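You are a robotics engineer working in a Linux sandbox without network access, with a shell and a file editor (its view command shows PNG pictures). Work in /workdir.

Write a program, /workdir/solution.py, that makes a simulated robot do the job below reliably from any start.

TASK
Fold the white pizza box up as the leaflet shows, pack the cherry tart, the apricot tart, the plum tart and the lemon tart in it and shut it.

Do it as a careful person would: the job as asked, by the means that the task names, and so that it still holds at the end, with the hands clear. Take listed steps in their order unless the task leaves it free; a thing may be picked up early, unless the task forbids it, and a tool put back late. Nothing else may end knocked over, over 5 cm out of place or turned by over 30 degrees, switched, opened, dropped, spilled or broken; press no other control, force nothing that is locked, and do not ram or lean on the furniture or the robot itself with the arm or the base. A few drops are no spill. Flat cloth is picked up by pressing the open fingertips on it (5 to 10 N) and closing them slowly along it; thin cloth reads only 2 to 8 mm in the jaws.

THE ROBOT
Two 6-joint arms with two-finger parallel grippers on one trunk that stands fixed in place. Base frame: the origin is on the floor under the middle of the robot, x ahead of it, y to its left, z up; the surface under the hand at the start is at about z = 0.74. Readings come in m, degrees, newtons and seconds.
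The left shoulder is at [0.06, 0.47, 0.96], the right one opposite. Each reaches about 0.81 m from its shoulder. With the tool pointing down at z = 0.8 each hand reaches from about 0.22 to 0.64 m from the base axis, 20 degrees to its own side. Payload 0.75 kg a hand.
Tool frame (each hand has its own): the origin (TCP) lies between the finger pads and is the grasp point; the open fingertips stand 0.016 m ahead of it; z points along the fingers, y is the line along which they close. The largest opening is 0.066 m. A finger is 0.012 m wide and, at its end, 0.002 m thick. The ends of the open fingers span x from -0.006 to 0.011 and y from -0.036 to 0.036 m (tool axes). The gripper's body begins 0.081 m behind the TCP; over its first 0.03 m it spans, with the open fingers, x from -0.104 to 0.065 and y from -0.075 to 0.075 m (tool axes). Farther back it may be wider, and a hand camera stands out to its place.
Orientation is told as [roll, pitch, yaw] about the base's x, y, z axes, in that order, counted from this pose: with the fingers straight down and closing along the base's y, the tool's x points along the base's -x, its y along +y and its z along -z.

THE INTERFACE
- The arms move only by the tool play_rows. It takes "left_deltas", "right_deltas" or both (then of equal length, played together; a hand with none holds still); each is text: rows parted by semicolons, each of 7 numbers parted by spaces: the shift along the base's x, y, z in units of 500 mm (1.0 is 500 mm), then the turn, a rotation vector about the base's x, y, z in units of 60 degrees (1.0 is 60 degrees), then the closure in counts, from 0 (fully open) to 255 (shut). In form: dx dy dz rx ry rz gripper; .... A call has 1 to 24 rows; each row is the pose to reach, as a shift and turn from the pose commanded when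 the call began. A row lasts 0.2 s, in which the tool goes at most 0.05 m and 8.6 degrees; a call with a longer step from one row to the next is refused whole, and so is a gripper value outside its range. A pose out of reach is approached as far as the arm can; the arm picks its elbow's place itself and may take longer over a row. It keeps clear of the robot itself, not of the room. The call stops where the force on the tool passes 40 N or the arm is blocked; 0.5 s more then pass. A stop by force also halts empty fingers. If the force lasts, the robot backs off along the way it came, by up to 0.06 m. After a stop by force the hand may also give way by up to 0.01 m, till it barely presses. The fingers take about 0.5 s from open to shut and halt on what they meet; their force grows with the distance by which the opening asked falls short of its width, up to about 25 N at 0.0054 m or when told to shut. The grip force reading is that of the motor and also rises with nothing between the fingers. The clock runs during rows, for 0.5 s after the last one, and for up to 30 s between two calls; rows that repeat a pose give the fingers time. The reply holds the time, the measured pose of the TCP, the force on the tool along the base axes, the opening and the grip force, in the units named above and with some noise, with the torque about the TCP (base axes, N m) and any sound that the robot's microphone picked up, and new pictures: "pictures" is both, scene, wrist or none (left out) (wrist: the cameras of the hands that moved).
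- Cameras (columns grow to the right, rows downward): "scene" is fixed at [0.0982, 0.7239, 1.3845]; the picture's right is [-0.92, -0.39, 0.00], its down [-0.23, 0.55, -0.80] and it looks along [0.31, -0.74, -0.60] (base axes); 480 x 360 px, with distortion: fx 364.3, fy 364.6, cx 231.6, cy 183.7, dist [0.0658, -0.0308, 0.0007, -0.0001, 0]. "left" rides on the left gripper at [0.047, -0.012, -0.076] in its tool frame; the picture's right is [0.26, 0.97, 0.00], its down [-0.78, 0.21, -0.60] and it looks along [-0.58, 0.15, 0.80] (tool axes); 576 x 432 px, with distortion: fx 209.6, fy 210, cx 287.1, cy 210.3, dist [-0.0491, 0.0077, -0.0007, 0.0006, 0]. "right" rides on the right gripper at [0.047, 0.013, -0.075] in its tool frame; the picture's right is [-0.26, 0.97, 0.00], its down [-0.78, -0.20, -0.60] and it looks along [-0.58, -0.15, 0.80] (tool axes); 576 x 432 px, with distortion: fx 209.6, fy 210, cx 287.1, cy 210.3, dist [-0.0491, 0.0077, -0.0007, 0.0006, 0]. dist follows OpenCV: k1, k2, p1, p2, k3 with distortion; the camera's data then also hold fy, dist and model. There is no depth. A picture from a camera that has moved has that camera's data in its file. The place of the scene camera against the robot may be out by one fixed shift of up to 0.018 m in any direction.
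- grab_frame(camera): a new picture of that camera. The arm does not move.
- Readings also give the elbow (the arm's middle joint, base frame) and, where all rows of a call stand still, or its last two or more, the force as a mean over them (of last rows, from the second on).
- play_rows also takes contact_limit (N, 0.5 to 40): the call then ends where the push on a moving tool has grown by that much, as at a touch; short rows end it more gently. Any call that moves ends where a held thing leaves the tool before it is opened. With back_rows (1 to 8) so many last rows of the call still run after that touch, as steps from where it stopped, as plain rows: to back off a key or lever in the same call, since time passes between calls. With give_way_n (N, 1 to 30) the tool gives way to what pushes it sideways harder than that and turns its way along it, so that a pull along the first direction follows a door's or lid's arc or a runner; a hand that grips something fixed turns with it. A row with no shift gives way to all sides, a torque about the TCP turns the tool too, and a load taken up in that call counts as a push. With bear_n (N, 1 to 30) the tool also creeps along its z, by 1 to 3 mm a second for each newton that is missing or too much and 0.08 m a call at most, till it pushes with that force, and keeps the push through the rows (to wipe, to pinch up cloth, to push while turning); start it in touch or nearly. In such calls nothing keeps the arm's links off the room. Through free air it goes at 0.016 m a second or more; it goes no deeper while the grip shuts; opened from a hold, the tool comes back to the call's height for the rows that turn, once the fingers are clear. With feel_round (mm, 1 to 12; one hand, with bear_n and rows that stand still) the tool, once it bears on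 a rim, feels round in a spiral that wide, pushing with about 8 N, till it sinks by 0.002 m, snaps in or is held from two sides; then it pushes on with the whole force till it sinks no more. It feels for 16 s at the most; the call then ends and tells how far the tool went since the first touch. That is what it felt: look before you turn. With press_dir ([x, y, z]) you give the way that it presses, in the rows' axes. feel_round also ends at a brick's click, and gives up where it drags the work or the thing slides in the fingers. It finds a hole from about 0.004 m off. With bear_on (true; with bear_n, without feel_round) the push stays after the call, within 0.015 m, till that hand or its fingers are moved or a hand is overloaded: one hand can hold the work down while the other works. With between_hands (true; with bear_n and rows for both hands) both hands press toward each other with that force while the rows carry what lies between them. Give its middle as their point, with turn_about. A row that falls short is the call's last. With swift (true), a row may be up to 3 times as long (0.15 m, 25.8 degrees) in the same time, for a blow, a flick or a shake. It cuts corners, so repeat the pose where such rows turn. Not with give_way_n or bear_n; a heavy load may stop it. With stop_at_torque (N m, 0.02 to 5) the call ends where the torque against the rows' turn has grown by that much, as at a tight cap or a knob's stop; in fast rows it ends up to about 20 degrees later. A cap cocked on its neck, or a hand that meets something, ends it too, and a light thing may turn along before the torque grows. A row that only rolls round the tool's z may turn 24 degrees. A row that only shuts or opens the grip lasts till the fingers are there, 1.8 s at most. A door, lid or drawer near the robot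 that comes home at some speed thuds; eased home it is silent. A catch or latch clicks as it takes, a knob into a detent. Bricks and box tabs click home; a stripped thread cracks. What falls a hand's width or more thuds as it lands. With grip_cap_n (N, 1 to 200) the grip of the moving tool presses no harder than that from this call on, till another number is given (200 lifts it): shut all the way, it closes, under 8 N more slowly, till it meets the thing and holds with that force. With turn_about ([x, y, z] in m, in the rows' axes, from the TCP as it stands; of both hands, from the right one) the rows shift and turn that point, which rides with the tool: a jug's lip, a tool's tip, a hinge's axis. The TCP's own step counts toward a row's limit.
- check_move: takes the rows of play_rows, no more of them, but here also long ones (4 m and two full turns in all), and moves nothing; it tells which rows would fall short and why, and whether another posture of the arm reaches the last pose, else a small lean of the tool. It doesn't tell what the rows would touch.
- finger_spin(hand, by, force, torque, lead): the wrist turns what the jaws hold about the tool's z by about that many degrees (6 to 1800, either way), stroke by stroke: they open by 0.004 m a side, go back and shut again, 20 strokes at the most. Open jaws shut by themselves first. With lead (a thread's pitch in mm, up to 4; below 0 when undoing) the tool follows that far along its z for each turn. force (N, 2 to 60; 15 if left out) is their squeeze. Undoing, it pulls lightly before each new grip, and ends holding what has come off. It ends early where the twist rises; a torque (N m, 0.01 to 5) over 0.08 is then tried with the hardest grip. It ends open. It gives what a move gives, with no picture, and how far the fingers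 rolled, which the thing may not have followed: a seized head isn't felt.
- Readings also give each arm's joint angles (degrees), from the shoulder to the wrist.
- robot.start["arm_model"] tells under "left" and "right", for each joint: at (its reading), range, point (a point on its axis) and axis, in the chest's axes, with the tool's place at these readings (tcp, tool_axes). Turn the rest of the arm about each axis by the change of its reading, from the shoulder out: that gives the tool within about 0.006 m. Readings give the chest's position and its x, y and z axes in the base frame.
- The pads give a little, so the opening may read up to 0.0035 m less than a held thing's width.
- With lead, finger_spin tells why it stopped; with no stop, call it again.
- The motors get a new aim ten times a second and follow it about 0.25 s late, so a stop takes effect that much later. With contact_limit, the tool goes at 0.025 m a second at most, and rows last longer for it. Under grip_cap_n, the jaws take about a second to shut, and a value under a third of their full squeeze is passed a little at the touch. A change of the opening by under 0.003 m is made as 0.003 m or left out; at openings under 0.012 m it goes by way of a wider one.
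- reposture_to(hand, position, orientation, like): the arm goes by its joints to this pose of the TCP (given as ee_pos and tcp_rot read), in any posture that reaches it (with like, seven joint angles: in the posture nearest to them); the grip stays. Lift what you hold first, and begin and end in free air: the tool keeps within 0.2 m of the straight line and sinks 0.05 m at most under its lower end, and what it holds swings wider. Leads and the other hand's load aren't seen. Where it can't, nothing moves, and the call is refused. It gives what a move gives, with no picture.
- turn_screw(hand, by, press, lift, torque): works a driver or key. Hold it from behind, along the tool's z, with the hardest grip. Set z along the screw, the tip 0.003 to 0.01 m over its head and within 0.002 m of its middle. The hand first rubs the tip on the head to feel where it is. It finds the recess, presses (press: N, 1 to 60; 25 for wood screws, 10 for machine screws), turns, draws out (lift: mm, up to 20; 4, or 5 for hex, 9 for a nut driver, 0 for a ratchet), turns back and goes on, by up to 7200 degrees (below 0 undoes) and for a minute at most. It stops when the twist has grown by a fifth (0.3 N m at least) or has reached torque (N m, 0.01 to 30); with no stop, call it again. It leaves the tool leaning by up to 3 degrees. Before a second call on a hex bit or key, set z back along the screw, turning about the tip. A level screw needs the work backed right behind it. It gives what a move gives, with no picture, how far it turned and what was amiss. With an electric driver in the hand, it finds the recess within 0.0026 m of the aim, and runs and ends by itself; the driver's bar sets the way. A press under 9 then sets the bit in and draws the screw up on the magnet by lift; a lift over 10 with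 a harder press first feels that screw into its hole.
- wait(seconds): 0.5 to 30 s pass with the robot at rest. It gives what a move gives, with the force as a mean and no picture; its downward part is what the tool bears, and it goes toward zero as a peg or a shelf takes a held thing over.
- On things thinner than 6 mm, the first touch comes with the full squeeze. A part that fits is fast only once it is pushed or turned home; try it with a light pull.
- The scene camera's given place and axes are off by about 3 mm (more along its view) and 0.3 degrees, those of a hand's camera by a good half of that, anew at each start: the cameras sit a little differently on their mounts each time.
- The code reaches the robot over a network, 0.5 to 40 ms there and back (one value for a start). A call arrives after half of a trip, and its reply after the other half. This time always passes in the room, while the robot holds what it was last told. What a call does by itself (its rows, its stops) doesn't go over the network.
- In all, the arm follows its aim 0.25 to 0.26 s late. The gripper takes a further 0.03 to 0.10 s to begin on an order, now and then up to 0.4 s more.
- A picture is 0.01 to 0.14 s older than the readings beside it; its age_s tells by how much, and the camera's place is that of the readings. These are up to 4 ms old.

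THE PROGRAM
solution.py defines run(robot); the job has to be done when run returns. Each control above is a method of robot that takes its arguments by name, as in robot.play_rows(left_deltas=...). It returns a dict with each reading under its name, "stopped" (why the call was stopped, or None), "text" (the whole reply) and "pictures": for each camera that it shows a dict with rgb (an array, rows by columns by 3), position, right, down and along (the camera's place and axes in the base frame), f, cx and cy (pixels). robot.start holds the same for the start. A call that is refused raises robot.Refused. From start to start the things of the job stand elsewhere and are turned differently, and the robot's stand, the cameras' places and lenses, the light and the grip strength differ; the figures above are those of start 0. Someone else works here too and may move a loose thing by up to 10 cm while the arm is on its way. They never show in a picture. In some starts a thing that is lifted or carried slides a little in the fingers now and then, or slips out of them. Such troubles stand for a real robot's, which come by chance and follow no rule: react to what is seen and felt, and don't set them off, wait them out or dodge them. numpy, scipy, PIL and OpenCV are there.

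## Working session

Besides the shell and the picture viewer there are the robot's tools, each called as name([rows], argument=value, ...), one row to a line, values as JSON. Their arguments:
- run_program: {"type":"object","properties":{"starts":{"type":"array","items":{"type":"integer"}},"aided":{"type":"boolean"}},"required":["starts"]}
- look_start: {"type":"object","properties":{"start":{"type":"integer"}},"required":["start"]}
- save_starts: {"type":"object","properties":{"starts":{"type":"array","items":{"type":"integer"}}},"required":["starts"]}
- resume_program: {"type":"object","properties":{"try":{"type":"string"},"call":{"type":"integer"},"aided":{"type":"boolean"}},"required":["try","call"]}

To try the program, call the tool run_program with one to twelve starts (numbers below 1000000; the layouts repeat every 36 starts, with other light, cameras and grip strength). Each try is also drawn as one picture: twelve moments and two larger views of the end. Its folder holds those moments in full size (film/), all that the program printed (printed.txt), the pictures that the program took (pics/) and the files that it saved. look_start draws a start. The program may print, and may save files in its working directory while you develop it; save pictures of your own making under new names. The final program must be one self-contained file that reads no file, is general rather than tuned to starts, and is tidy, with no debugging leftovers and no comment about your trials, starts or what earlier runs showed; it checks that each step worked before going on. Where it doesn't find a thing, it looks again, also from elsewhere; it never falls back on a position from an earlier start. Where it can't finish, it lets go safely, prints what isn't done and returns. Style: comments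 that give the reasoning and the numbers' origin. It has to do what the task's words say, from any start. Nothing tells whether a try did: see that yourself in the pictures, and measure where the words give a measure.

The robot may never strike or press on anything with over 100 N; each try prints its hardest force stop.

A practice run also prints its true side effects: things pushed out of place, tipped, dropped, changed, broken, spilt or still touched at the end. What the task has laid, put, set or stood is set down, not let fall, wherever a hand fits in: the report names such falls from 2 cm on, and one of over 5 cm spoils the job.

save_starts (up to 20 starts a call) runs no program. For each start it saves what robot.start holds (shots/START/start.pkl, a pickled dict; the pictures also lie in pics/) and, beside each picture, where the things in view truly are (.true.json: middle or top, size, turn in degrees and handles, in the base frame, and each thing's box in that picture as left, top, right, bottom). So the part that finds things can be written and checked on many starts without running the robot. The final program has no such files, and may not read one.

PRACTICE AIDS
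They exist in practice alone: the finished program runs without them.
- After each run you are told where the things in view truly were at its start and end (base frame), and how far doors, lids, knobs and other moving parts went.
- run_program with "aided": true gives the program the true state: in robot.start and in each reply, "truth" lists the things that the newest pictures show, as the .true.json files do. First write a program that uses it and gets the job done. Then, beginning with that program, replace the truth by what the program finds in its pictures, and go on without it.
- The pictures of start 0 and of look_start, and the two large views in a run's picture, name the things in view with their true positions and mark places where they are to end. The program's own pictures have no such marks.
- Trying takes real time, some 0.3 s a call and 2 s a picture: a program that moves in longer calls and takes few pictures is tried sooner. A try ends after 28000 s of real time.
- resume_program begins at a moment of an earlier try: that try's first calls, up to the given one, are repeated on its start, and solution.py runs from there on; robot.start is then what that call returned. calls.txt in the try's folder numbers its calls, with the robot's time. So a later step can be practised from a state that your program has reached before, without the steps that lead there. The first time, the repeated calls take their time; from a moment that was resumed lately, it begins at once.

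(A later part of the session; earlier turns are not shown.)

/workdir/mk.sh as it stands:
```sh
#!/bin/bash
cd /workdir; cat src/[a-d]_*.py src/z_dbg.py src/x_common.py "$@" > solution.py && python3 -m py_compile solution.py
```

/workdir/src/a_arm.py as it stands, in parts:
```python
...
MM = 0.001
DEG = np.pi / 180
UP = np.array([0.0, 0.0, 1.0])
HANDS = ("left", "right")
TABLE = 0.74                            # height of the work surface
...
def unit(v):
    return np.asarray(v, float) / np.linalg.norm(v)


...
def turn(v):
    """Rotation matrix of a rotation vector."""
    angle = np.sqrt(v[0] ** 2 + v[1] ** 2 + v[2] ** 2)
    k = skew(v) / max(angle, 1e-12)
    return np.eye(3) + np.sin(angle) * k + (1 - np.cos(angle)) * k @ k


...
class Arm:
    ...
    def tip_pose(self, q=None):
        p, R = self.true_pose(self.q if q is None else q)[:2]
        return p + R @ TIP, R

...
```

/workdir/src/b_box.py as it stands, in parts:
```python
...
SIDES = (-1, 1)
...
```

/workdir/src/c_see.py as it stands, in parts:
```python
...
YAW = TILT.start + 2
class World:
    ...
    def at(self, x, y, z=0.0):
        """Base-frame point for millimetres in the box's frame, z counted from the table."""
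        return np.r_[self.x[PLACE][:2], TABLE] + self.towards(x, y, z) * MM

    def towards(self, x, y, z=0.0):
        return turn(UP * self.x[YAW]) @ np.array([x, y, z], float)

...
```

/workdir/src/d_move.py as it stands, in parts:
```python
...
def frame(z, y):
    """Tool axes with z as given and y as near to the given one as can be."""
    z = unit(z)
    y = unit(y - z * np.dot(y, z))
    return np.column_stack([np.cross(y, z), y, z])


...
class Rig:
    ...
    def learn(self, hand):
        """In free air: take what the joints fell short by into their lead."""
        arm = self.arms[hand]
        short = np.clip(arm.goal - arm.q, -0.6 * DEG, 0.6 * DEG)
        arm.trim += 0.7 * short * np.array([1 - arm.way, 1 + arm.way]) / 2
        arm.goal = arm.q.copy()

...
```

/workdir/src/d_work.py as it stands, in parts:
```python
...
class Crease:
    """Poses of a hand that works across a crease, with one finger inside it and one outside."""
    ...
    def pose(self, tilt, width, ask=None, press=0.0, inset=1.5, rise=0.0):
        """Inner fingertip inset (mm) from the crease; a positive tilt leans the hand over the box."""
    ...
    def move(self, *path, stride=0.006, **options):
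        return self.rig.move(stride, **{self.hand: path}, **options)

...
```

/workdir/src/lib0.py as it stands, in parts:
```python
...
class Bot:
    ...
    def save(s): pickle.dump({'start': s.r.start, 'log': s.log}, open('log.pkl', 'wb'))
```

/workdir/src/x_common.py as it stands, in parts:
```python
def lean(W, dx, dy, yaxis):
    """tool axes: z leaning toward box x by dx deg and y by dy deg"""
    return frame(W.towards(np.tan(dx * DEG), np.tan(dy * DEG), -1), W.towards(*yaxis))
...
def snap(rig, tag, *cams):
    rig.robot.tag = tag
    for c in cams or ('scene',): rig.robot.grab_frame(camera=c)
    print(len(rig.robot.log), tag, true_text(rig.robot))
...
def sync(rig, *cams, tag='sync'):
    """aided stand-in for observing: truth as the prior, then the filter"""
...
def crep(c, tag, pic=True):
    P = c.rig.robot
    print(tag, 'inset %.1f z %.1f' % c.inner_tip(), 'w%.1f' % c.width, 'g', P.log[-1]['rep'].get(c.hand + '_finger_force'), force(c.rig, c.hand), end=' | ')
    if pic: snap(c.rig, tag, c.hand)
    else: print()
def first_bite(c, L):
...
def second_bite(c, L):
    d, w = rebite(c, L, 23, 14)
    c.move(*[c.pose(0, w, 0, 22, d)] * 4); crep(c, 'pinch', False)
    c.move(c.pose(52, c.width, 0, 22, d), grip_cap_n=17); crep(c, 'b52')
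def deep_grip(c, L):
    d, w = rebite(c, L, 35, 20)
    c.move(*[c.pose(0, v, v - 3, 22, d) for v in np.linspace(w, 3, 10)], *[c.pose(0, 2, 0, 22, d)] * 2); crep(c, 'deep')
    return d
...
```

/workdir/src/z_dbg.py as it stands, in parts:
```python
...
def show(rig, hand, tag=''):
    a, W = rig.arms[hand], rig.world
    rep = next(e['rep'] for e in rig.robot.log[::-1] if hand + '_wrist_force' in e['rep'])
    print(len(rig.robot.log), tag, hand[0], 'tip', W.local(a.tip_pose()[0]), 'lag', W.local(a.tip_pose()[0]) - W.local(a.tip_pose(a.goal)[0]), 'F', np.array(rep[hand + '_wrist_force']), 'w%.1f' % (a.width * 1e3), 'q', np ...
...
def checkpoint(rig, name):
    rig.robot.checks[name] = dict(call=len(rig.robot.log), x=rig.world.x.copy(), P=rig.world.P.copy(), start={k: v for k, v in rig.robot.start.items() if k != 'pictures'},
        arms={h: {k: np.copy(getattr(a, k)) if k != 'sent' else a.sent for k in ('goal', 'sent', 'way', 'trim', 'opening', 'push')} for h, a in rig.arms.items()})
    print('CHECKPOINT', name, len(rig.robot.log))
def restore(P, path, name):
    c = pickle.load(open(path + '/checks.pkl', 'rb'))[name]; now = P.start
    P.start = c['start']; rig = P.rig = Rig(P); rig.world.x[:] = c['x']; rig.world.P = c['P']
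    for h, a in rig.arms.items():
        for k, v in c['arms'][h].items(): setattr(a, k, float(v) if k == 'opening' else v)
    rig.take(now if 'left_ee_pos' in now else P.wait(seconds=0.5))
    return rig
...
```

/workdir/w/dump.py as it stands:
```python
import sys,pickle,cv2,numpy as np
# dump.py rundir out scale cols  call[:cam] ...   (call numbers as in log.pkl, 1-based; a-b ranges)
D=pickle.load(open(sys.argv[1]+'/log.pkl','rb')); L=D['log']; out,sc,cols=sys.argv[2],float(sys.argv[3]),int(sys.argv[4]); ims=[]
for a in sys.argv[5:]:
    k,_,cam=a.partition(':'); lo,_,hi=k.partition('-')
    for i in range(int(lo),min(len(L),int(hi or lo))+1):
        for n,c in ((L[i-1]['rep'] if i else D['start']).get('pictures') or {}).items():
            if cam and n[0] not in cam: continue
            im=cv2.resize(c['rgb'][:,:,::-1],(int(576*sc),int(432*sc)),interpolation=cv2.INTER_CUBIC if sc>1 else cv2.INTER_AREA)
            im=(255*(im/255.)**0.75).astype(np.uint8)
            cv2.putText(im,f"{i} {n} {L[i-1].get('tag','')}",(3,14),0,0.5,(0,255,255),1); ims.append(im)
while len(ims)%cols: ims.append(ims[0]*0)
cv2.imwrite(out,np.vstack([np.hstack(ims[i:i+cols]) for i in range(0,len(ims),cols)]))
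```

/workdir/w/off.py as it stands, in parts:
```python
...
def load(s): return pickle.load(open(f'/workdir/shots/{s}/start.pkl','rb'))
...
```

```bash
cd /workdir; d=$(ls -d runs/*|tail -1); echo $d; cat $d/out.txt
```

```text
runs/035_start8
t48 inset 4.7 z 5.5 w2.2 g 31.1 [-0.8  2.3 11.8] | 2 t48 box(410.0 -125.0 741.0 y-3.0 t0.0) front=0.4 side+=130.5 fe+=-0.3
released inset 3.1 z 31.6 w23.9 g 0.1 [-13.3  -9.3  -0.1] | 4 released box(406.0 -126.0 741.0 y-3.0 t0.0) side+=68.1 fe+=-0.3
shallow inset -5.8 z 32.8 w1.9 g 30.8 [1.9 3.  1.4] | 6 shallow box(413.0 -126.0 742.0 y-2.0 t0.0) side+=80.9 fe+=-0.3
s48 inset 19.7 z 22.5 w1.9 g 30.9 [-2.2  4.1  6.3] | 8 s48 box(415.0 -126.0 741.0 y-3.0 t0.0) side+=136.8 fe+=-2.5 be+=-2.5
s52 inset 20.6 z 21.4 w1.9 g 30.9 [ 1.2 -0.8  7.7] | 10 s52 box(415.0 -126.0 741.0 y-2.0 t0.0) side+=139.7 fe+=-6.4 be+=-6.5
s56 inset 21.4 z 20.3 w2.2 g 31.0 [-4.1 -2.3 11. ] | 12 s56 box(415.0 -126.0 741.0 y-2.0 t0.0) side+=142.0 fe+=-11.4 be+=-11.6
done inset 0.0 z 82.2 w23.9 g 0.1 [-10.2  -7.   -2.5] | 15 done box(415.0 -130.0 741.0 y-2.0 t0.0) side+=79.6 fe+=-0.9 be+=-1.0
17 sync q0.63 off [-3.3  6.2] yaw-2.7 box(415.0 -130.0 741.0 y-2.0 t0.0) side+=79.6 fe+=-0.9 be+=-1.0
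CHECKPOINT far 17
19 sync q0.69 off [-1.7  5.9] yaw-2.1 box(415.0 -130.0 741.0 y-2.0 t0.0) ?side+=79.6 ?fe+=-0.9 ?be+=-1.0
pinch inset 1.8 z 5.2 w48.0 g 11.2 [-2.2 -0.9 15.5] | 
a13 inset 2.0 z 5.4 w47.7 g 10.1 [-0.7 -1.8 19.6] | 
a22 inset 0.6 z 5.6 w45.6 g 14.7 [-2.  -1.9 20.9] | 
a52 inset 1.3 z 7.3 w44.3 g 18.5 [ 2.   0.1 21.9] | 27 a52 box(417.0 -130.0 741.0 y-2.0 t0.0) side+=79.5 ?fe+=-0.9 ?be+=-1.0 side-=54.5
open inset 0.2 z 5.0 w48.4 g 0.0 [-2.9 -2.  21.5] | 30 open box(416.0 -130.0 741.0 y-2.0 t0.0) ?side+=79.5 ?fe+=-0.9 ?be+=-1.0 side-=22.3
pinch inset -0.1 z 4.8 w42.2 g 12.3 [ 1.8  3.5 24. ] | 
b52 inset 1.8 z 7.5 w39.7 g 15.1 [-1.9 -4.3 24.5] | 33 b52 box(416.0 -129.0 741.0 y-2.0 t0.0) side+=79.5 ?fe+=-0.9 ?be+=-1.0 side-=75.6
open inset 0.4 z 5.1 w43.4 g 0.0 [ 4.   8.5 22. ] | 36 open box(415.0 -130.0 741.0 y-2.0 t0.0) ?side+=79.5 ?fe+=-0.9 ?be+=-1.0 side-=36.5
deep inset -1.1 z 5.0 w2.2 g 18.9 [ 2.1  6.6 23.8] | 38 deep box(414.0 -130.0 741.0 y-2.0 t0.0) front=0.4 side+=79.3 ?fe+=-0.9 ?be+=-1.0 side-=86.2
t48 inset 2.8 z 5.6 w2.2 g 30.5 [-7.1 -5.1 14.4] | 40 t48 box(416.0 -128.0 741.0 y-2.0 t0.0) front=0.3 side+=79.3 ?fe+=-0.9 ?be+=-1.0 side-=129.9
released inset 4.0 z 29.0 w23.9 g 0.0 [ 0.  -0.5 -2. ] | 42 released box(419.0 -129.0 741.0 y-2.0 t0.0) side+=79.3 ?fe+=-0.9 ?be+=-1.0 side-=67.7
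shallow inset -2.9 z 30.8 w1.9 g 30.5 [ 1.4  3.7 -0.5] | 44 shallow box(416.0 -125.0 743.0 y-3.0 t1.0) front=0.3 back=-0.6 side+=79.2 ?fe+=-0.9 ?be+=-1.0 side-=80.4
s48 inset 17.7 z 20.6 w1.9 g 31.5 [6.4 4.  7.7] | 46 s48 box(413.0 -126.0 741.0 y-2.0 t0.0) side+=79.2 fe+=-0.9 ?be+=-1.0 side-=137.2 fe-=-2.7 be-=-2.7
s52 inset 18.2 z 19.9 w1.9 g 31.0 [-2.5 -2.4  7.7] | 48 s52 box(413.0 -126.0 741.0 y-2.0 t0.0) side+=79.2 fe+=-0.9 ?be+=-1.0 side-=139.6 fe-=-6.5 be-=-6.6
s56 inset 18.9 z 19.1 w2.2 g 31.2 [-10.2  -8.8   9.4] | 50 s56 box(413.0 -126.0 741.0 y-2.0 t0.0) side+=79.2 fe+=-0.9 ?be+=-1.0 side-=142.0 fe-=-11.2 be-=-11.4
done inset 2.6 z 81.3 w23.9 g 0.0 [ 3.4  4.5 -1.7] | 53 done box(414.0 -126.0 741.0 y-2.0 t0.0) ?side+=79.2 ?fe+=-0.9 ?be+=-1.0 side-=79.6 fe-=-0.9 be-=-1.0
55 sync q0.94 off [-0.8  7.1] yaw-1.8 box(414.0 -126.0 741.0 y-2.0 t0.0) ?side+=79.2 ?fe+=-0.9 ?be+=-1.0 side-=79.6 fe-=-0.9 be-=-1.0
CHECKPOINT near 55
```

```bash
cd /workdir
cat >> src/x_common.py <<'E'
def ylean(W, deg): return lean(W, 0, deg, (0, 1, 0))
def hold(rig, hand, x, y, deg, N=18, z0=5.5):
    W = rig.world; R = ylean(W, deg)
    rig.move(.03, **{hand: [(W.at(x, y, 75), R, 0), (W.at(x, y, 15), R, 0)]}); rig.learn(hand)
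    rig.move(.005, **{hand: [(W.at(x, y, z0), R, 0, -UP * 6)]})
    p = rig.arms[hand].tip_pose()[0]
    rig.move(.005, **{hand: [(p, R, 0, -UP * N)]}); show(rig, hand, 'hold')
def unhold(rig, hand, z=75):
    a = rig.arms[hand]; p, R = a.tip_pose()
    rig.move(.02, **{hand: [(p, R), (p + UP * z * MM, R)]})
def ear_path(W, end, s, r, angles, R, z=25):
    e = -1 if end == 'front' else 1
    return [(W.at(s * (95.7 - r * np.sin(t * DEG)), e * (93.2 + r * np.cos(t * DEG)), z), R, 0) for t in angles]
def sweep(rig, hand, end, s, deg, last=135):
    W = rig.world; R = ylean(W, deg); r = 43 if end == 'front' else 38
    p0 = ear_path(W, end, s, r + 4, [-32], R)[0]
    rig.move(.03, **{hand: [(p0[0] + UP * .06, R, 0), p0]})
    rig.move(.012, **{hand: ear_path(W, end, s, r, np.linspace(-15, last, 11), R)}); show(rig, hand, 'swept'); snap(rig, 'swept', hand)
    back = ear_path(W, end, s, r, np.linspace(last, 55, 5), R)
    rig.move(.02, **{hand: back + [(back[-1][0] + UP * .06, R, 0)]}); snap(rig, 'rest', hand)
E
cat > src/e19.py <<'E'
def experiment(P):
    rig = restore(P, '/workdir/runs/035_start8', 'near'); W = rig.world
    rig.move(right=[(W.at(-60, -140, 110), ylean(W, 25), 0)], left=[(W.at(0, 120, 110), ylean(W, -38), 0)]); show(rig, 'left'); show(rig, 'right')
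    sync(rig, 'left', 'right')
    hold(rig, 'left', 0, 35, -40)
    for s in SIDES: sweep(rig, 'right', 'front', s, 25)
    unhold(rig, 'left'); sync(rig, 'left', 'right', 'scene')
    checkpoint(rig, 'front ears')
    rig.move(left=[(W.at(0, 150, 100), ylean(W, -38), 0)])
    hold(rig, 'right', 0, -35, 25)
    for s in SIDES: sweep(rig, 'left', 'back', s, -38)
    unhold(rig, 'right'); sync(rig, 'left', 'right', 'scene')
    checkpoint(rig, 'ears')
E
./mk.sh src/e19.py
```

```text
(no output)
```

resume_program(try="035_start8", call=99, aided=true)

```text
start 8: the program ran to its end; ended at 185 s after 31 calls; force stops 1, the hardest at 40 N; side effects: tart box is still touched; tart box right back ear is still touched; picture: runs/036_start8/film.png
truly, at the start (base frame, m): white pizza box middle [0.41, -0.125, 0.741], turned -2.0 degrees; cherry tart middle [0.361, 0.388, 0.751], turned -47.0 degrees; white pizza box inside top [0.41, -0.123, 0.743], turned -2.0 degrees; apricot tart middle [0.45, -0.415, 0.751], turned 57.0 degrees; plum tart middle [0.538, 0.393, 0.751], turned 169.0 degrees; lemon tart middle [0.56, -0.455, 0.751], turned -56.0 degrees; white pizza box inner wall middle [0.403, -0.3, 0.741], turned to 0.0 degrees (shut 90.0, open 0.0); white pizza box wall top middle [0.404, -0.273, 0.741], turned to -0.0 degrees (shut 90.0, open 0.0); white pizza box front wall middle [0.405, -0.246, 0.741], turned to -0.0 degrees (shut 90.0, open 0.0); white pizza box right front ear middle [0.52, -0.252, 0.741], turned to -0.0 degrees (shut 90.0, open 0.0); white pizza box left front ear middle [0.289, -0.243, 0.741], turned to -0.0 degrees (shut 90.0, open 0.0); white pizza box left back ear middle [0.299, -0.001, 0.741],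 turned to 0.0 degrees (shut 90.0, open 0.0); white pizza box left lid wing middle [0.313, 0.118, 0.741], turned to 0.0 degrees (shut 90.0, open 0.0); white pizza box back wall middle [0.414, -0.004, 0.741], turned to -0.0 degrees (shut 90.0, open 0.0); white pizza box lid middle [0.418, 0.111, 0.741], turned to 0.0 degrees (shut 90.0, open 0.0); white pizza box right side middle [0.525, -0.129, 0.741], turned to 0.0 degrees (shut 90.0, open 0.0)
truly, at the end (base frame, m): white pizza box middle [0.422, -0.13, 0.741], turned -5.0 degrees; cherry tart middle [0.361, 0.388, 0.751], turned -47.0 degrees; white pizza box inside top [0.422, -0.129, 0.743], turned -5.0 degrees; apricot tart middle [0.45, -0.415, 0.751], turned 57.0 degrees; plum tart middle [0.538, 0.393, 0.751], turned 169.0 degrees; lemon tart middle [0.56, -0.455, 0.751], turned -56.0 degrees; white pizza box right back ear middle [0.51, -0.02, 0.765], turned to 25.4 degrees (shut 90.0, open 0.0); white pizza box front wall middle [0.412, -0.251, 0.741], turned to -0.0 degrees (shut 90.0, open 0.0); white pizza box right front ear middle [0.476, -0.237, 0.765], turned to 73.6 degrees (shut 90.0, open 0.0); white pizza box left front ear middle [0.343, -0.225, 0.772], turned to 75.3 degrees (shut 90.0, open 0.0); white pizza box right side middle [0.512, -0.138, 0.766], turned to 92.0 degrees (shut 90.0, open 0.0); white pizza box back wall middle [0.432, -0.01, 0.741], turned to 0.1 degrees (shut 90.0, open 0.0); white pizza box wall top middle [0.41, -0.278, 0.742], turned to 1.2 degrees (shut 90.0, open 0.0); white pizza box left side middle [0.324, -0.122, 0.765], turned to 74.1 degrees (shut 90.0, open 0.0); white pizza box right lid wing middle [0.547, 0.1, 0.742], turned to 0.2 degrees (shut 90.0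, open 0.0); white pizza box inner wall middle [0.408, -0.305, 0.742], turned to 0.1 degrees (shut 90.0, open 0.0)
truly, parts that move: white pizza box inner wall turns from 90 (shut) to 0 (open) degrees: 0 at the start, 0 to 0.1 on the way, 0.1 at the end; white pizza box wall top turns from 90 (shut) to 0 (open) degrees: -0 at the start, -0 to 1.3 on the way, 1.2 at the end; white pizza box front wall turns from 90 (shut) to 0 (open) degrees: -0 at the start, -0 to 0.6 on the way, -0 at the end; white pizza box right front ear turns from 90 (shut) to 0 (open) degrees: -0 at the start, -11.4 to 140.9 on the way, 73.6 at the end; white pizza box left front ear turns from 90 (shut) to 0 (open) degrees: -0 at the start, -11.2 to 146.4 on the way, 75.3 at the end; white pizza box left back ear turns from 90 (shut) to 0 (open) degrees: 0 at the start, -11.4 to 145.9 on the way, 75.9 at the end; white pizza box left lid wing turns from 90 (shut) to 0 (open) degrees: 0 at the start, 0 to 0 on the way, 0 at the end; white pizza box back wall turns from 90 (shut) to 0 (open) degrees: -0 at the start, -0.6 to 0.1 on the way, 0.1 at the end
```

```bash
cd /workdir; d=$(ls -d runs/*|tail -1); echo $d; cat $d/out.txt
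```

```text
runs/036_start8
1  l tip [  0.3 123.  111.3] lag [0.3 3.  1.2] F [-1.   1.1 -0.8] w0.0 q [41. 39. 79. 48. 46. 16.]
1  r tip [ -60.4 -140.3  111.3] lag [-0.4 -0.3  1.3] F [-0.4 -0.9 -1.9] w0.0 q [ 25.   6. 127.  30.  39.  -1.]
3 sync q0.64 off [-0.4  5.9] yaw-1.8 box(414.0 -126.0 741.0 y-2.0 t0.0) ?side+=79.2 fe+=-0.9 be+=-1.0 side-=79.6 fe-=-0.9 be-=-1.0
6 hold l tip [ 1.4 35.6  7. ] lag [ 0.3 -0.1 -0.2] F [ 3.3 -2.6 16.3] w0.0 q [47. 62. 57. 49. 41. 19.]
8 swept r tip [-63.8 -62.6  25.8] lag [1.5 0.2 0.8] F [-0.7 -1.7 -2.2] w0.0 q [ 36.  25. 121.  44.  25.  -6.]
9 swept box(417.0 -126.0 741.0 y-1.0 t0.0) top=1.3 side+=79.2 fe+=-0.9 be+=-1.0 side-=75.6 fe-=146.4 be-=-1.0
11 rest box(417.0 -126.0 741.0 y-1.0 t0.0) top=1.3 side+=79.2 fe+=-0.9 be+=-1.0 side-=75.5 fe-=75.6 be-=-1.0
13 swept r tip [ 65.9 -62.4  25.9] lag [0.6 0.4 0.9] F [ 0.9  2.1 -1.1] w0.0 q [27. 39. 93. 29. 40.  3.]
14 swept box(417.0 -126.0 741.0 y-1.0 t0.0) top=1.3 side+=75.4 fe+=140.9 be+=-1.0 side-=75.5 ?fe-=75.6 be-=-1.0
16 rest box(417.0 -126.0 741.0 y-1.0 t0.0) top=1.3 side+=75.1 fe+=73.7 be+=-1.0 side-=75.5 ?fe-=75.6 be-=-1.0
20 sync q0.70 off [-0.4  5.9] yaw-1.0 box(417.0 -126.0 741.0 y-1.0 t0.0) top=1.3 side+=75.1 fe+=73.7 be+=-1.0 side-=75.5 fe-=75.6 be-=-1.0
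CHECKPOINT front ears 20
24 hold r tip [ -0.2 -35.4   5.8] lag [-0.   0.  -0.1] F [ 1.   0.7 14.2] w0.0 q [ 34.  36. 104.  36.  31.   0.]
26 swept l tip [-67.6  69.6  23.3] lag [ 1.3  3.3 -1.7] F [-1.1  2.7 -1.1] w0.0 q [51. 47. 82. 56. 32. 13.]
27 swept box(418.0 -125.0 741.0 y-1.0 t0.0) top=1.3 side+=75.1 fe+=73.6 ?be+=-1.0 side-=74.1 fe-=75.5 be-=145.9
29 rest box(418.0 -125.0 741.0 y-1.0 t0.0) top=1.3 side+=75.1 fe+=73.6 ?be+=-1.0 side-=74.1 fe-=75.5 be-=75.9
31 STOPPED stopped in row 10 (left hand): the force on the tool passed its limit at 40 N (the readings are from after the stop); the commanded pose is now the measured one
Traceback (most recent call last):
  File "solution.py", line 781, in run
    try: experiment(P)
         ~~~~~~~~~~^^^
  File "solution.py", line 898, in experiment
    for s in SIDES: sweep(rig, 'left', 'back', s, -38)
                    ~~~~~^^^^^^^^^^^^^^^^^^^^^^^^^^^^^
  File "solution.py", line 885, in sweep
    rig.move(.012, **{hand: ear_path(W, end, s, r, np.linspace(-15, last, 11), R)}); show(rig, hand, 'swept'); snap(rig, 'swept', hand)
    ~~~~~~~~^^^^^^^^^^^^^^^^^^^^^^^^^^^^^^^^^^^^^^^^^^^^^^^^^^^^^^^^^^^^^^^^^^^^^^^
  File "solution.py", line 671, in move
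    return self.play({hand: self.track(hand, path, stride) for hand, path in paths.items() if path}, **options)
           ~~~~~~~~~^^^^^^^^^^^^^^^^^^^^^^^^^^^^^^^^^^^^^^^^^^^^^^^^^^^^^^^^^^^^^^^^^^^^^^^^^^^^^^^^^^^^^^^^^^^
  File "solution.py", line 649, in play
    raise Halted(reply["stopped"] or "out of reach")
<run_path>.Halted: stopped in row 10 (left hand): the force on the tool passed its limit at 40 N (the readings are from after the stop); the commanded pose is now the measured one
```

```bash
cd /workdir; ls runs/036_start8/film; python3 - <<'E'
import pickle,numpy as np
L=pickle.load(open('runs/036_start8/log.pkl','rb'))['log']
for e in L[-3:]:
    print(e['name'], {k:v for k,v in e['rep'].items() if k.startswith('left') and k!='left_elbow'}); 
print(L[-1]['rep']['text'][:600])
E
python3 - <<'E'
from PIL import Image
import glob
f=sorted(glob.glob('/workdir/runs/036_start8/film/*'))
im=Image.open('/workdir/runs/036_start8/film.png'); print(im.size)
w,h=im.size
im.crop((0,int(h*0.58),w,h)).save('/workdir/w/a.png')
E
```

```text
00_53s.png
01_66s.png
02_77s.png
03_83s.png
04_96s.png
05_111s.png
06_127s.png
07_135s.png
08_152s.png
09_161s.png
10_174s.png
11_185s.png
grab_frame {}
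play_rows {'left_ee_pos': [0.5559, 0.0208, 0.8016], 'left_tcp_rot': [-42.6, 4.3, 2.7], 'left_wrist_force': [-20.3, 13.3, 5.8], 'left_moment': [-0.15, -0.22, 0.21], 'left_width': 0.0, 'left_finger_force': 24.6, 'left_joint angles': [32.1, 67.3, 0.0, 36.6, 43.0, 59.6, 19.3], "left joints allow a turn about the tool's z of": [190.0, -150.0]}
play_rows {'left_ee_pos': [0.523, 0.0097, 0.8076], 'left_tcp_rot': [-42.3, 4.2, 6.1], 'left_wrist_force': [22.1, -16.2, -0.5], 'left_moment': [0.05, 0.18, -0.21], 'left_width': 0.0, 'left_finger_force': 24.0, 'left_joint angles': [35.3, 57.8, 0.0, 54.6, 45.7, 49.1, 17.7], "left joints allow a turn about the tool's z of": [190.0, -150.0]}
time: 185.1
left_ee_pos: [0.523, 0.0097, 0.8076]
left_tcp_rot: [-42.3, 4.2, 6.1]
left_wrist_force: [22.1, -16.2, -0.5]
left_moment: [0.05, 0.18, -0.21]
left_width: 0.0
left_finger_force: 24.0
left_joint angles: [35.3, 57.8, 0.0, 54.6, 45.7, 49.1, 17.7]
left_elbow: [0.2929, 0.3051, 1.0688]
right_ee_pos: [0.4153, -0.1667, 0.752]
right_tcp_rot: [22.0, -2.8, 3.0]
right_wrist_force: [-3.3, -4.1, 4.0]
right_moment: [0.05, -0.16, -0.11]
right_width: 0.0
right_finger_force: 23.8
right_joint angles: [33.1, 36.2, 0.0, 103.9, 35.7, 31.2, 0.1]
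right_elbow: [0.2491, -0.347, 1.167]
left joints allow a turn 
(1280, 1000)
```

View /workdir/w/a.png

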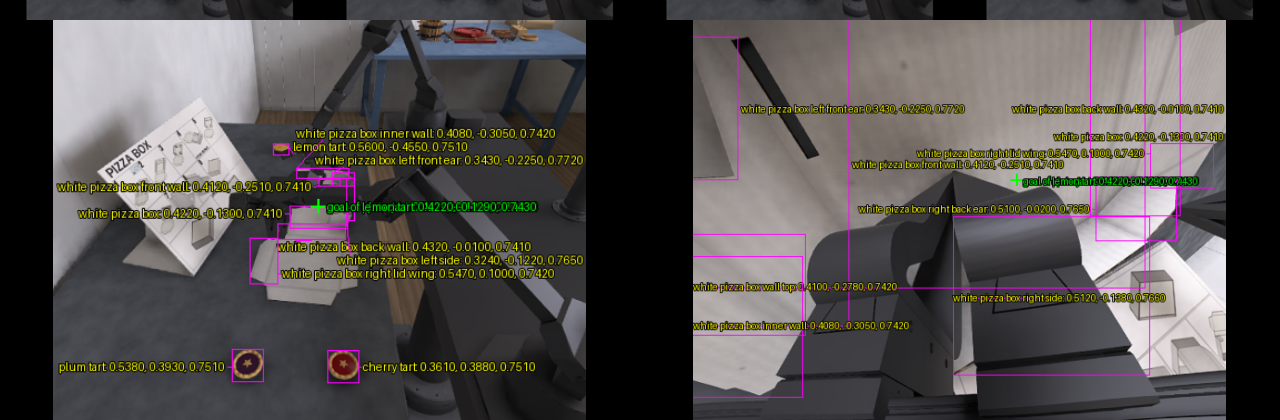

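```bash
cd /workdir
cat >> src/x_common.py <<'E'
def drag(rig, goal, yaw, spots, N=8):
    W = rig.world
    Rs = {h: ylean(W, spots[h][2]) for h in HANDS}
    rig.move(.03, **{h: [(W.at(*spots[h][:2], 75), Rs[h], 0), (W.at(*spots[h][:2], 15), Rs[h], 0)] for h in HANDS})
    rig.move(.005, **{h: [(W.at(*spots[h][:2], 5.5), Rs[h], 0, -UP * N)] for h in HANDS})
    centre, dyaw = W.at(0, 0), yaw * DEG - W.x[YAW]; paths = {}
    for h in HANDS:
        p = rig.arms[h].tip_pose()[0]
        pts = [centre + t * (np.r_[goal, TABLE] - centre) + turn(UP * dyaw * t) @ (p - centre) for t in np.linspace(0, 1, 5)]
        paths[h] = [(b, Rs[h], 0, -UP * N + .45 * N * unit(b - a)) for a, b in zip(pts, pts[1:])]
    rig.move(.008, **paths)
    for h in HANDS: show(rig, h, 'dragged')
    rig.move(.02, **{h: [(rig.arms[h].tip_pose()[0], Rs[h]), (rig.arms[h].tip_pose()[0] + UP * .075, Rs[h])] for h in HANDS})
E
cat > src/e19.py <<'E'
def experiment(P):
    rig = restore(P, '/workdir/runs/036_start8', 'front ears'); W = rig.world
    rig.move(left=[(W.at(0, 150, 100), ylean(W, -30), 0)])
    drag(rig, (.40, -.045), 0, {'right': (0, -30, 25), 'left': (0, 230, -20)}); sync(rig, 'left', 'right', 'scene')
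    hold(rig, 'right', 0, -35, 25)
    for s in SIDES: sweep(rig, 'left', 'back', s, -30)
    unhold(rig, 'right'); sync(rig, 'left', 'right', 'scene')
    checkpoint(rig, 'ears')
    c = Crease(rig, 'right', (0, -144.6), (0, -1), -1); c.level = 5.5
    c.move(c.pose(0, 56, 66, rise=80), c.pose(0, 56, 66, rise=25), stride=.03); rig.learn('right'); sync(rig, 'right')
    first_bite(c, 54)
    checkpoint(rig, 'hem1')
E
./mk.sh src/e19.py
```

```text
(no output)
```

resume_program(try="036_start8", call=119, aided=true)

```text
start 8: the program ran to its end; ended at 222 s after 35 calls; force stops 0; side effects: tart box inner is still touched; picture: runs/037_start8/film.png
truly, at the start (base frame, m): white pizza box middle [0.41, -0.125, 0.741], turned -2.0 degrees; cherry tart middle [0.361, 0.388, 0.751], turned -47.0 degrees; white pizza box inside top [0.41, -0.123, 0.743], turned -2.0 degrees; apricot tart middle [0.45, -0.415, 0.751], turned 57.0 degrees; plum tart middle [0.538, 0.393, 0.751], turned 169.0 degrees; lemon tart middle [0.56, -0.455, 0.751], turned -56.0 degrees; white pizza box inner wall middle [0.403, -0.3, 0.741], turned to 0.0 degrees (shut 90.0, open 0.0); white pizza box wall top middle [0.404, -0.273, 0.741], turned to -0.0 degrees (shut 90.0, open 0.0); white pizza box front wall middle [0.405, -0.246, 0.741], turned to -0.0 degrees (shut 90.0, open 0.0); white pizza box right front ear middle [0.52, -0.252, 0.741], turned to -0.0 degrees (shut 90.0, open 0.0); white pizza box left front ear middle [0.289, -0.243, 0.741], turned to -0.0 degrees (shut 90.0, open 0.0); white pizza box left back ear middle [0.299, -0.001, 0.741], turned to 0.0 degrees (shut 90.0, open 0.0); white pizza box left lid wing middle [0.313, 0.118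, 0.741], turned to 0.0 degrees (shut 90.0, open 0.0); white pizza box back wall middle [0.414, -0.004, 0.741], turned to -0.0 degrees (shut 90.0, open 0.0); white pizza box lid middle [0.418, 0.111, 0.741], turned to 0.0 degrees (shut 90.0, open 0.0); white pizza box right side middle [0.525, -0.129, 0.741], turned to 0.0 degrees (shut 90.0, open 0.0)
truly, at the end (base frame, m): white pizza box middle [0.407, -0.06, 0.742], turned 0.0 degrees; cherry tart middle [0.361, 0.388, 0.751], turned -47.0 degrees; white pizza box inside top [0.407, -0.058, 0.743], turned 0.0 degrees; apricot tart middle [0.45, -0.415, 0.751], turned 57.0 degrees; plum tart middle [0.538, 0.393, 0.751], turned 169.0 degrees; lemon tart middle [0.56, -0.455, 0.751], turned -56.0 degrees; white pizza box inner wall middle [0.408, -0.225, 0.761], turned to 55.7 degrees (shut 90.0, open 0.0); white pizza box wall top middle [0.408, -0.208, 0.741], turned to 1.1 degrees (shut 90.0, open 0.0); white pizza box front wall middle [0.408, -0.181, 0.741], turned to -0.2 degrees (shut 90.0, open 0.0); white pizza box right back ear middle [0.48, 0.041, 0.771], turned to 73.3 degrees (shut 90.0, open 0.0); white pizza box right front ear middle [0.479, -0.162, 0.772], turned to 73.0 degrees (shut 90.0, open 0.0); white pizza box left front ear middle [0.337, -0.161, 0.772], turned to 74.9 degrees (shut 90.0, open 0.0); white pizza box back wall middle [0.407, 0.061, 0.742], turned to -0.0 degrees (shut 90.0, open 0.0); white pizza box right side middle [0.505, -0.06, 0.765], turned to 75.0 degrees (shut 90.0, open 0.0); white pizza box left back ear middle [0.334, 0.04, 0.771], turned to 74.9 degrees (shut 90.0, open 0.0); white pizza box right lid wing middle [0.512, 0.18, 0.742], turned to 0.3 degrees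 (shut 90.0, open 0.0)
truly, parts that move: white pizza box inner wall turns from 90 (shut) to 0 (open) degrees: 0 at the start, 0 to 55.7 on the way, 55.7 at the end; white pizza box wall top turns from 90 (shut) to 0 (open) degrees: -0 at the start, -0 to 12.5 on the way, 1.1 at the end; white pizza box front wall turns from 90 (shut) to 0 (open) degrees: -0 at the start, -0.2 to 0.2 on the way, -0.2 at the end; white pizza box right front ear turns from 90 (shut) to 0 (open) degrees: -0 at the start, -0.9 to 140.9 on the way, 73 at the end; white pizza box left front ear turns from 90 (shut) to 0 (open) degrees: -0 at the start, -0.9 to 146.4 on the way, 74.9 at the end; white pizza box left back ear turns from 90 (shut) to 0 (open) degrees: 0 at the start, -1 to 145.1 on the way, 74.9 at the end; white pizza box left lid wing turns from 90 (shut) to 0 (open) degrees: 0 at the start, 0 to 0.2 on the way, 0.2 at the end; white pizza box back wall turns from 90 (shut) to 0 (open) degrees: -0 at the start, -0 to 0.1 on the way, -0 at the end
```

```bash
cd /workdir; d=$(ls -d runs/*|tail -1); echo $d; cat $d/out.txt
```

```text
runs/037_start8
4 dragged l tip [-24.8 308.3   5.5] lag [-0.9  0.9  0.2] F [-4.7 -1.4  6. ] w0.0 q [ 29.  33. 107.  37.  36.   6.]
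4 dragged r tip [-19.8  44.9   6.2] lag [-0.3  2.5  0.5] F [5.9 3.5 5.1] w0.0 q [44. 40. 95. 30. 30. 15.]
8 sync q0.82 off [-0.8  6. ] yaw0.2 box(407.0 -63.0 741.0 y0.0 t0.0) top=1.0 flap=0.3 side+=75.1 fe+=73.1 ?be+=-1.0 wing+=0.3 side-=75.5 fe-=75.1 ?be-=-1.0
11 hold r tip [ -1.3 -35.4   6.1] lag [-0.1  0.1 -0. ] F [ 7.1  3.8 15.7] w0.0 q [41. 40. 96. 31. 31. 11.]
13 swept l tip [-67.3  68.7  22.4] lag [ 1.5  2.4 -2.6] F [-2.   4.2 -0.9] w0.0 q [49. 39. 94. 46. 31. 20.]
14 swept box(407.0 -63.0 741.0 y0.0 t0.0) top=1.0 ?flap=0.3 side+=75.1 fe+=73.1 be+=-0.9 ?wing+=0.3 side-=74.9 fe-=75.1 be-=145.1
16 rest box(407.0 -63.0 741.0 y0.0 t0.0) top=1.0 ?flap=0.3 side+=75.0 fe+=73.1 ?be+=-0.9 ?wing+=0.3 side-=74.8 fe-=75.1 be-=75.3
18 swept l tip [69.  68.7 23. ] lag [ 0.2  2.3 -2. ] F [ 3.6 -2.3 -1.9] w0.0 q [38. 56. 60. 36. 50. 24.]
19 swept box(407.0 -63.0 741.0 y0.0 t0.0) top=1.0 ?flap=0.3 side+=75.8 fe+=73.1 be+=142.5 ?wing+=0.3 side-=74.8 fe-=75.1 be-=75.3
21 rest box(407.0 -63.0 741.0 y0.0 t0.0) top=1.0 ?flap=0.3 side+=75.0 fe+=73.1 be+=73.6 wing+=0.3 side-=74.8 fe-=75.1 ?be-=75.3
25 sync q0.73 off [0.  5.9] yaw0.4 box(407.0 -63.0 741.0 y0.0 t0.0) top=1.0 ?flap=0.3 side+=75.0 fe+=73.1 be+=73.6 wing+=0.3 side-=74.8 fe-=75.1 be-=75.2
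CHECKPOINT ears 25
27 sync q0.81 off [-1.1  6.5] yaw0.3 box(407.0 -63.0 741.0 y0.0 t0.0) top=1.0 ?flap=0.3 side+=75.0 fe+=73.1 be+=73.6 wing+=0.3 ?side-=74.8 fe-=75.1 be-=75.2
pinch inset 3.3 z 4.9 w57.3 g 11.5 [-2.7 -3.  17.4] | 
a13 inset 3.0 z 5.3 w56.4 g 11.9 [ 3.1  2.2 22. ] | 
a22 inset -3.5 z 5.5 w49.0 g 14.7 [-1.2 -3.  20.6] | 
a52 inset -5.8 z 7.6 w41.8 g 17.3 [ 3.6  7.4 20.8] | 35 a52 box(407.0 -60.0 742.0 y0.0 t0.0) top=1.1 inner=55.7 ?flap=0.3 side+=75.0 fe+=73.0 be+=73.3 wing+=0.3 ?side-=74.8 fe-=74.9 be-=74.9
Traceback (most recent call last):
  File "solution.py", line 781, in run
    try: experiment(P)
         ~~~~~~~~~~^^^
  File "solution.py", line 911, in experiment
    first_bite(c, 54)
    ~~~~~~~~~~^^^^^^^
  File "solution.py", line 841, in first_bite
    if c.width < L - 10: raise Failed('slipped')
                         ^^^^^^^^^^^^^^^^^^^^^^^
<run_path>.Failed: slipped
```

```bash
cd /workdir
python3 w/dump.py runs/037_start8 w/a.png 1 3 6:l 7:r 8:s 14:l 19:l 35:r
```

```text
(no output)
```

View /workdir/w/a.png

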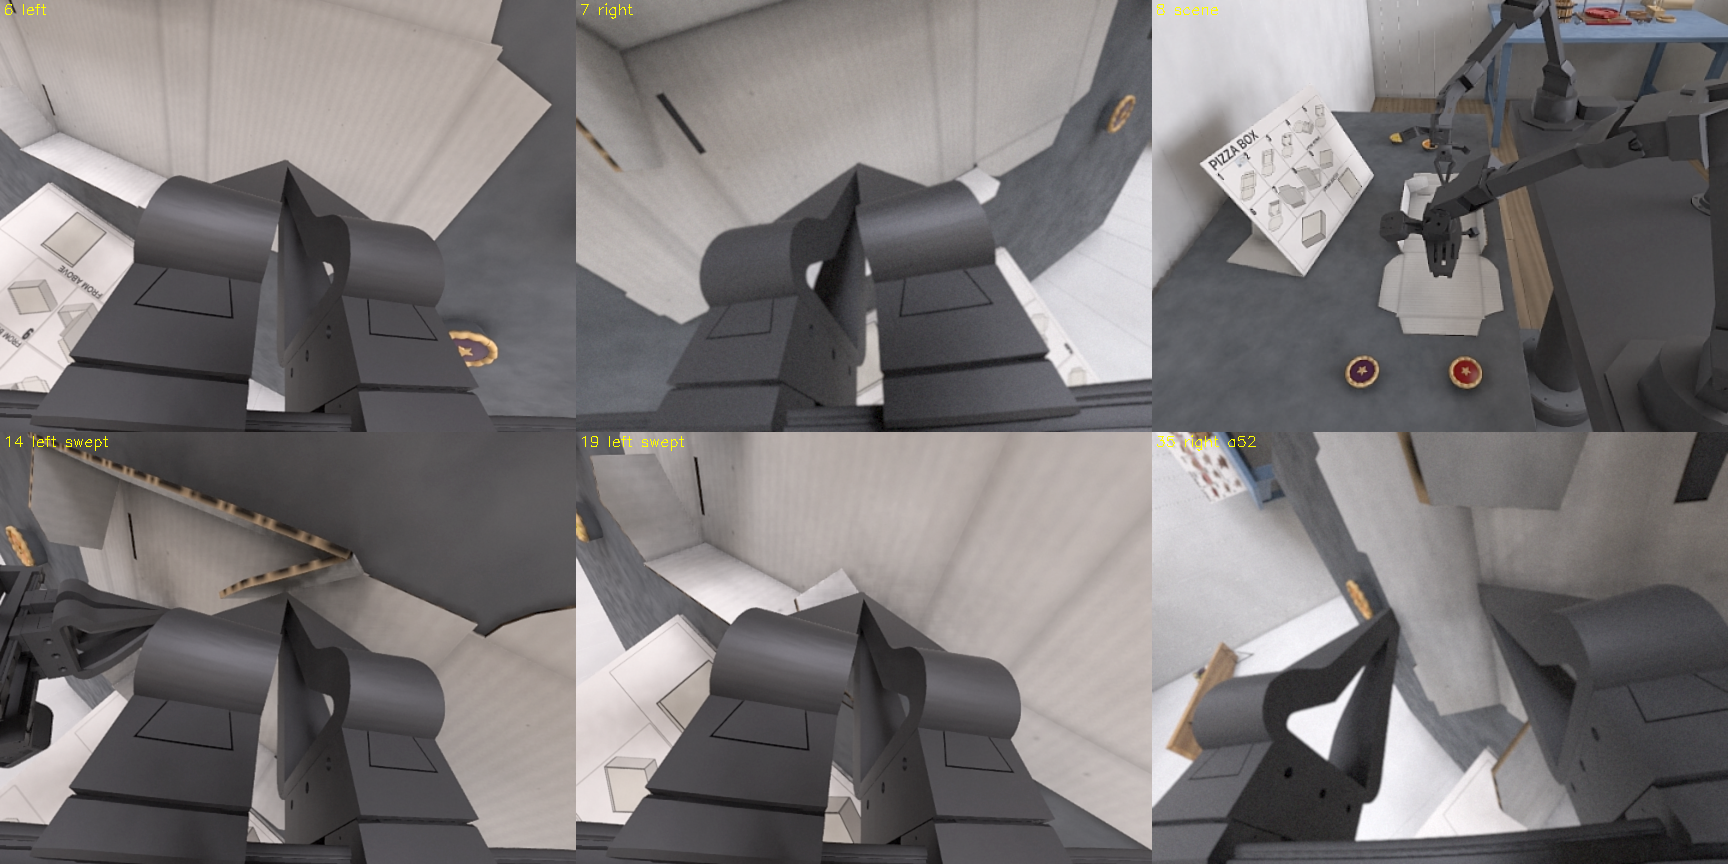

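```bash
cd /workdir; cat >> src/x_common.py <<'E'
def front_pose(W, y, z, tilt, w, ask=None, push=(0, 0), x=0):
    """outer (lower) fingertip at y inward of the front hinge, z over the table; tilt>0 leans over the box"""
    t = tilt * DEG; inward = W.towards(0, 1); across = inward * np.cos(t) - UP * np.sin(t)
    R = frame(-inward * np.sin(t) - UP * np.cos(t), across)
    return W.at(x, -96.6 + y, z + ZOFF) + across * w / 2 * MM, R, (w if ask is None else ask) * MM, W.towards(0, push[0], -push[1])
ZOFF = 2.6
E
cat > src/e20.py <<'E'
def experiment(P):
    rig = restore(P, '/workdir/runs/037_start8', 'ears'); W = rig.world
    rig.move(left=[(W.at(0, 220, 130), ylean(W, -30), 0)])
    c = Crease(rig, 'right', (0, -151.4), (0, -1), -1); c.level = 5.5
    c.move(c.pose(0, 50, 60, rise=80), c.pose(0, 50, 60, rise=25), stride=.03); rig.learn('right'); sync(rig, 'right')
    first_bite(c, 47.6); second_bite(c, 47.6); d = deep_grip(c, 47.6)
    c.move(c.pose(12, 2, 0, 12, d), c.pose(0, 2, 0, 8, d), grip_cap_n=200); crep(c, 'creased')
    hold(rig, 'left', 0, 40, -30, 20)
    def lifted(b, F):
        return front_pose(W, -(54.8 - d) * np.cos(b * DEG), 2.8 + (54.8 - d) * np.sin(b * DEG), max(0, b - 35), 0, 0, (F * np.sin(b * DEG), -F * np.cos(b * DEG)))
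    c.move(*[lifted(b, min(b / 4, 3 + b / 15)) for b in range(0, 61, 10)]); crep(c, 'lifted')
    c.move(*[lifted(b, 0) for b in (45, 27)], stride=.01)
    p = lifted(27, 0); c.move((p[0], p[1], .03), (p[0], p[1], .03), (p[0] + UP * .07, p[1], .03), stride=.015); crep(c, 'free')
    checkpoint(rig, 'lifted')
E
./mk.sh src/e20.py
```

```text
(no output)
```

resume_program(try="037_start8", call=144, aided=true)

```text
start 8: the program ran to its end; ended at 231 s after 16 calls; force stops 1, the hardest at 40 N; side effects: tart box inner is still touched; picture: runs/038_start8/film.png
truly, at the start (base frame, m): white pizza box middle [0.41, -0.125, 0.741], turned -2.0 degrees; cherry tart middle [0.361, 0.388, 0.751], turned -47.0 degrees; white pizza box inside top [0.41, -0.123, 0.743], turned -2.0 degrees; apricot tart middle [0.45, -0.415, 0.751], turned 57.0 degrees; plum tart middle [0.538, 0.393, 0.751], turned 169.0 degrees; lemon tart middle [0.56, -0.455, 0.751], turned -56.0 degrees; white pizza box inner wall middle [0.403, -0.3, 0.741], turned to 0.0 degrees (shut 90.0, open 0.0); white pizza box wall top middle [0.404, -0.273, 0.741], turned to -0.0 degrees (shut 90.0, open 0.0); white pizza box front wall middle [0.405, -0.246, 0.741], turned to -0.0 degrees (shut 90.0, open 0.0); white pizza box right front ear middle [0.52, -0.252, 0.741], turned to -0.0 degrees (shut 90.0, open 0.0); white pizza box left front ear middle [0.289, -0.243, 0.741], turned to -0.0 degrees (shut 90.0, open 0.0); white pizza box left back ear middle [0.299, -0.001, 0.741], turned to 0.0 degrees (shut 90.0, open 0.0); white pizza box left lid wing middle [0.313, 0.118, 0.741], turned to 0.0 degrees (shut 90.0, open 0.0); white pizza box back wall middle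 [0.414, -0.004, 0.741], turned to -0.0 degrees (shut 90.0, open 0.0); white pizza box lid middle [0.418, 0.111, 0.741], turned to 0.0 degrees (shut 90.0, open 0.0); white pizza box right side middle [0.525, -0.129, 0.741], turned to 0.0 degrees (shut 90.0, open 0.0)
truly, at the end (base frame, m): white pizza box middle [0.408, -0.062, 0.742], turned 0.0 degrees; cherry tart middle [0.361, 0.388, 0.751], turned -47.0 degrees; white pizza box inside top [0.408, -0.06, 0.743], turned 0.0 degrees; apricot tart middle [0.45, -0.415, 0.751], turned 57.0 degrees; plum tart middle [0.538, 0.393, 0.751], turned 169.0 degrees; lemon tart middle [0.56, -0.455, 0.751], turned -56.0 degrees; white pizza box inner wall middle [0.409, -0.231, 0.757], turned to 41.3 degrees (shut 90.0, open 0.0); white pizza box wall top middle [0.409, -0.21, 0.741], turned to 0.5 degrees (shut 90.0, open 0.0); white pizza box front wall middle [0.408, -0.183, 0.741], turned to -0.1 degrees (shut 90.0, open 0.0); white pizza box right front ear middle [0.479, -0.163, 0.772], turned to 73.0 degrees (shut 90.0, open 0.0); white pizza box left front ear middle [0.338, -0.163, 0.772], turned to 75.0 degrees (shut 90.0, open 0.0); white pizza box lid middle [0.407, 0.175, 0.741], turned to 0.0 degrees (shut 90.0, open 0.0); white pizza box right lid wing middle [0.513, 0.178, 0.742], turned to 0.3 degrees (shut 90.0, open 0.0); white pizza box back wall middle [0.408, 0.059, 0.742], turned to -0.0 degrees (shut 90.0, open 0.0); white pizza box left lid wing middle [0.301, 0.177, 0.742], turned to 0.2 degrees (shut 90.0, open 0.0); white pizza box right back ear middle [0.48, 0.039, 0.771], turned to 73.4 degrees (shut 90.0, open 0.0)
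truly, parts that move: white pizza box inner wall turns from 90 (shut) to 0 (open) degrees: 0 at the start, 0 to 53.8 on the way, 41.3 at the end; white pizza box wall top turns from 90 (shut) to 0 (open) degrees: -0 at the start, -1.5 to 10.3 on the way, 0.5 at the end; white pizza box front wall turns from 90 (shut) to 0 (open) degrees: -0 at the start, -0.5 to 0.1 on the way, -0.1 at the end; white pizza box right front ear turns from 90 (shut) to 0 (open) degrees: -0 at the start, -0 to 73.7 on the way, 73 at the end; white pizza box left front ear turns from 90 (shut) to 0 (open) degrees: -0 at the start, -0 to 75.6 on the way, 75 at the end; white pizza box left back ear turns from 90 (shut) to 0 (open) degrees: 0 at the start, -1 to 145.1 on the way, 75.2 at the end; white pizza box left lid wing turns from 90 (shut) to 0 (open) degrees: 0 at the start, 0 to 0.2 on the way, 0.2 at the end; white pizza box back wall turns from 90 (shut) to 0 (open) degrees: -0 at the start, -0 to 0.1 on the way, -0 at the end
```

```bash
cd /workdir; d=$(ls -d runs/*|tail -1); echo $d; cat $d/out.txt | sed -E 's/ \??(flap|wing.|be.)=[-0-9.]+//g'
```

```text
runs/038_start8
3 sync q0.86 off [-1.   6.4] yaw0.4 box(407.0 -63.0 741.0 y0.0 t0.0) top=1.0 ?side+=75.0 fe+=73.1 ?side-=74.8 fe-=75.1
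pinch inset 2.4 z 4.7 w49.9 g 11.4 [-4.6 -3.8 20.7] | 
a13 inset 2.9 z 5.3 w49.6 g 10.6 [-6.1 -6.1 19.5] | 
a22 inset 3.0 z 5.5 w49.3 g 14.5 [-6.5 -4.6 20.3] | 
a52 inset 0.5 z 6.8 w42.8 g 17.5 [-7.  -3.5 22.5] | 11 a52 box(407.0 -61.0 742.0 y0.0 t0.0) top=1.9 inner=53.8 ?side+=75.0 fe+=73.0 ?side-=74.8 fe-=75.0
open inset -0.8 z 5.0 w47.7 g 0.1 [ 6.7  4.5 22.2] | 14 open box(407.0 -61.0 742.0 y0.0 t0.0) front=-0.4 top=-1.2 inner=21.0 ?side+=75.0 fe+=73.0 ?side-=74.8 fe-=75.0
pinch inset -1.7 z 4.8 w41.5 g 12.5 [ 6.7  5.5 21.5] | 
16 STOPPED stopped in row 7 (right hand): the force on the tool passed its limit at 40 N (the readings are from after the stop); the commanded pose is now the measured one
Traceback (most recent call last):
  File "solution.py", line 781, in run
    try: experiment(P)
         ~~~~~~~~~~^^^
  File "solution.py", line 912, in experiment
    first_bite(c, 47.6); second_bite(c, 47.6); d = deep_grip(c, 47.6)
                         ~~~~~~~~~~~^^^^^^^^^
  File "solution.py", line 851, in second_bite
    c.move(c.pose(52, c.width, 0, 22, d), grip_cap_n=17); crep(c, 'b52')
    ~~~~~~^^^^^^^^^^^^^^^^^^^^^^^^^^^^^^^^^^^^^^^^^^^^^^
  File "solution.py", line 716, in move
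    return self.rig.move(stride, **{self.hand: path}, **options)
           ~~~~~~~~~~~~~^^^^^^^^^^^^^^^^^^^^^^^^^^^^^^^^^^^^^^^^
  File "solution.py", line 671, in move
    return self.play({hand: self.track(hand, path, stride) for hand, path in paths.items() if path}, **options)
           ~~~~~~~~~^^^^^^^^^^^^^^^^^^^^^^^^^^^^^^^^^^^^^^^^^^^^^^^^^^^^^^^^^^^^^^^^^^^^^^^^^^^^^^^^^^^^^^^^^^^
  File "solution.py", line 649, in play
    raise Halted(reply["stopped"] or "out of reach")
<run_path>.Halted: stopped in row 7 (right hand): the force on the tool passed its limit at 40 N (the readings are from after the stop); the commanded pose is now the measured one
```

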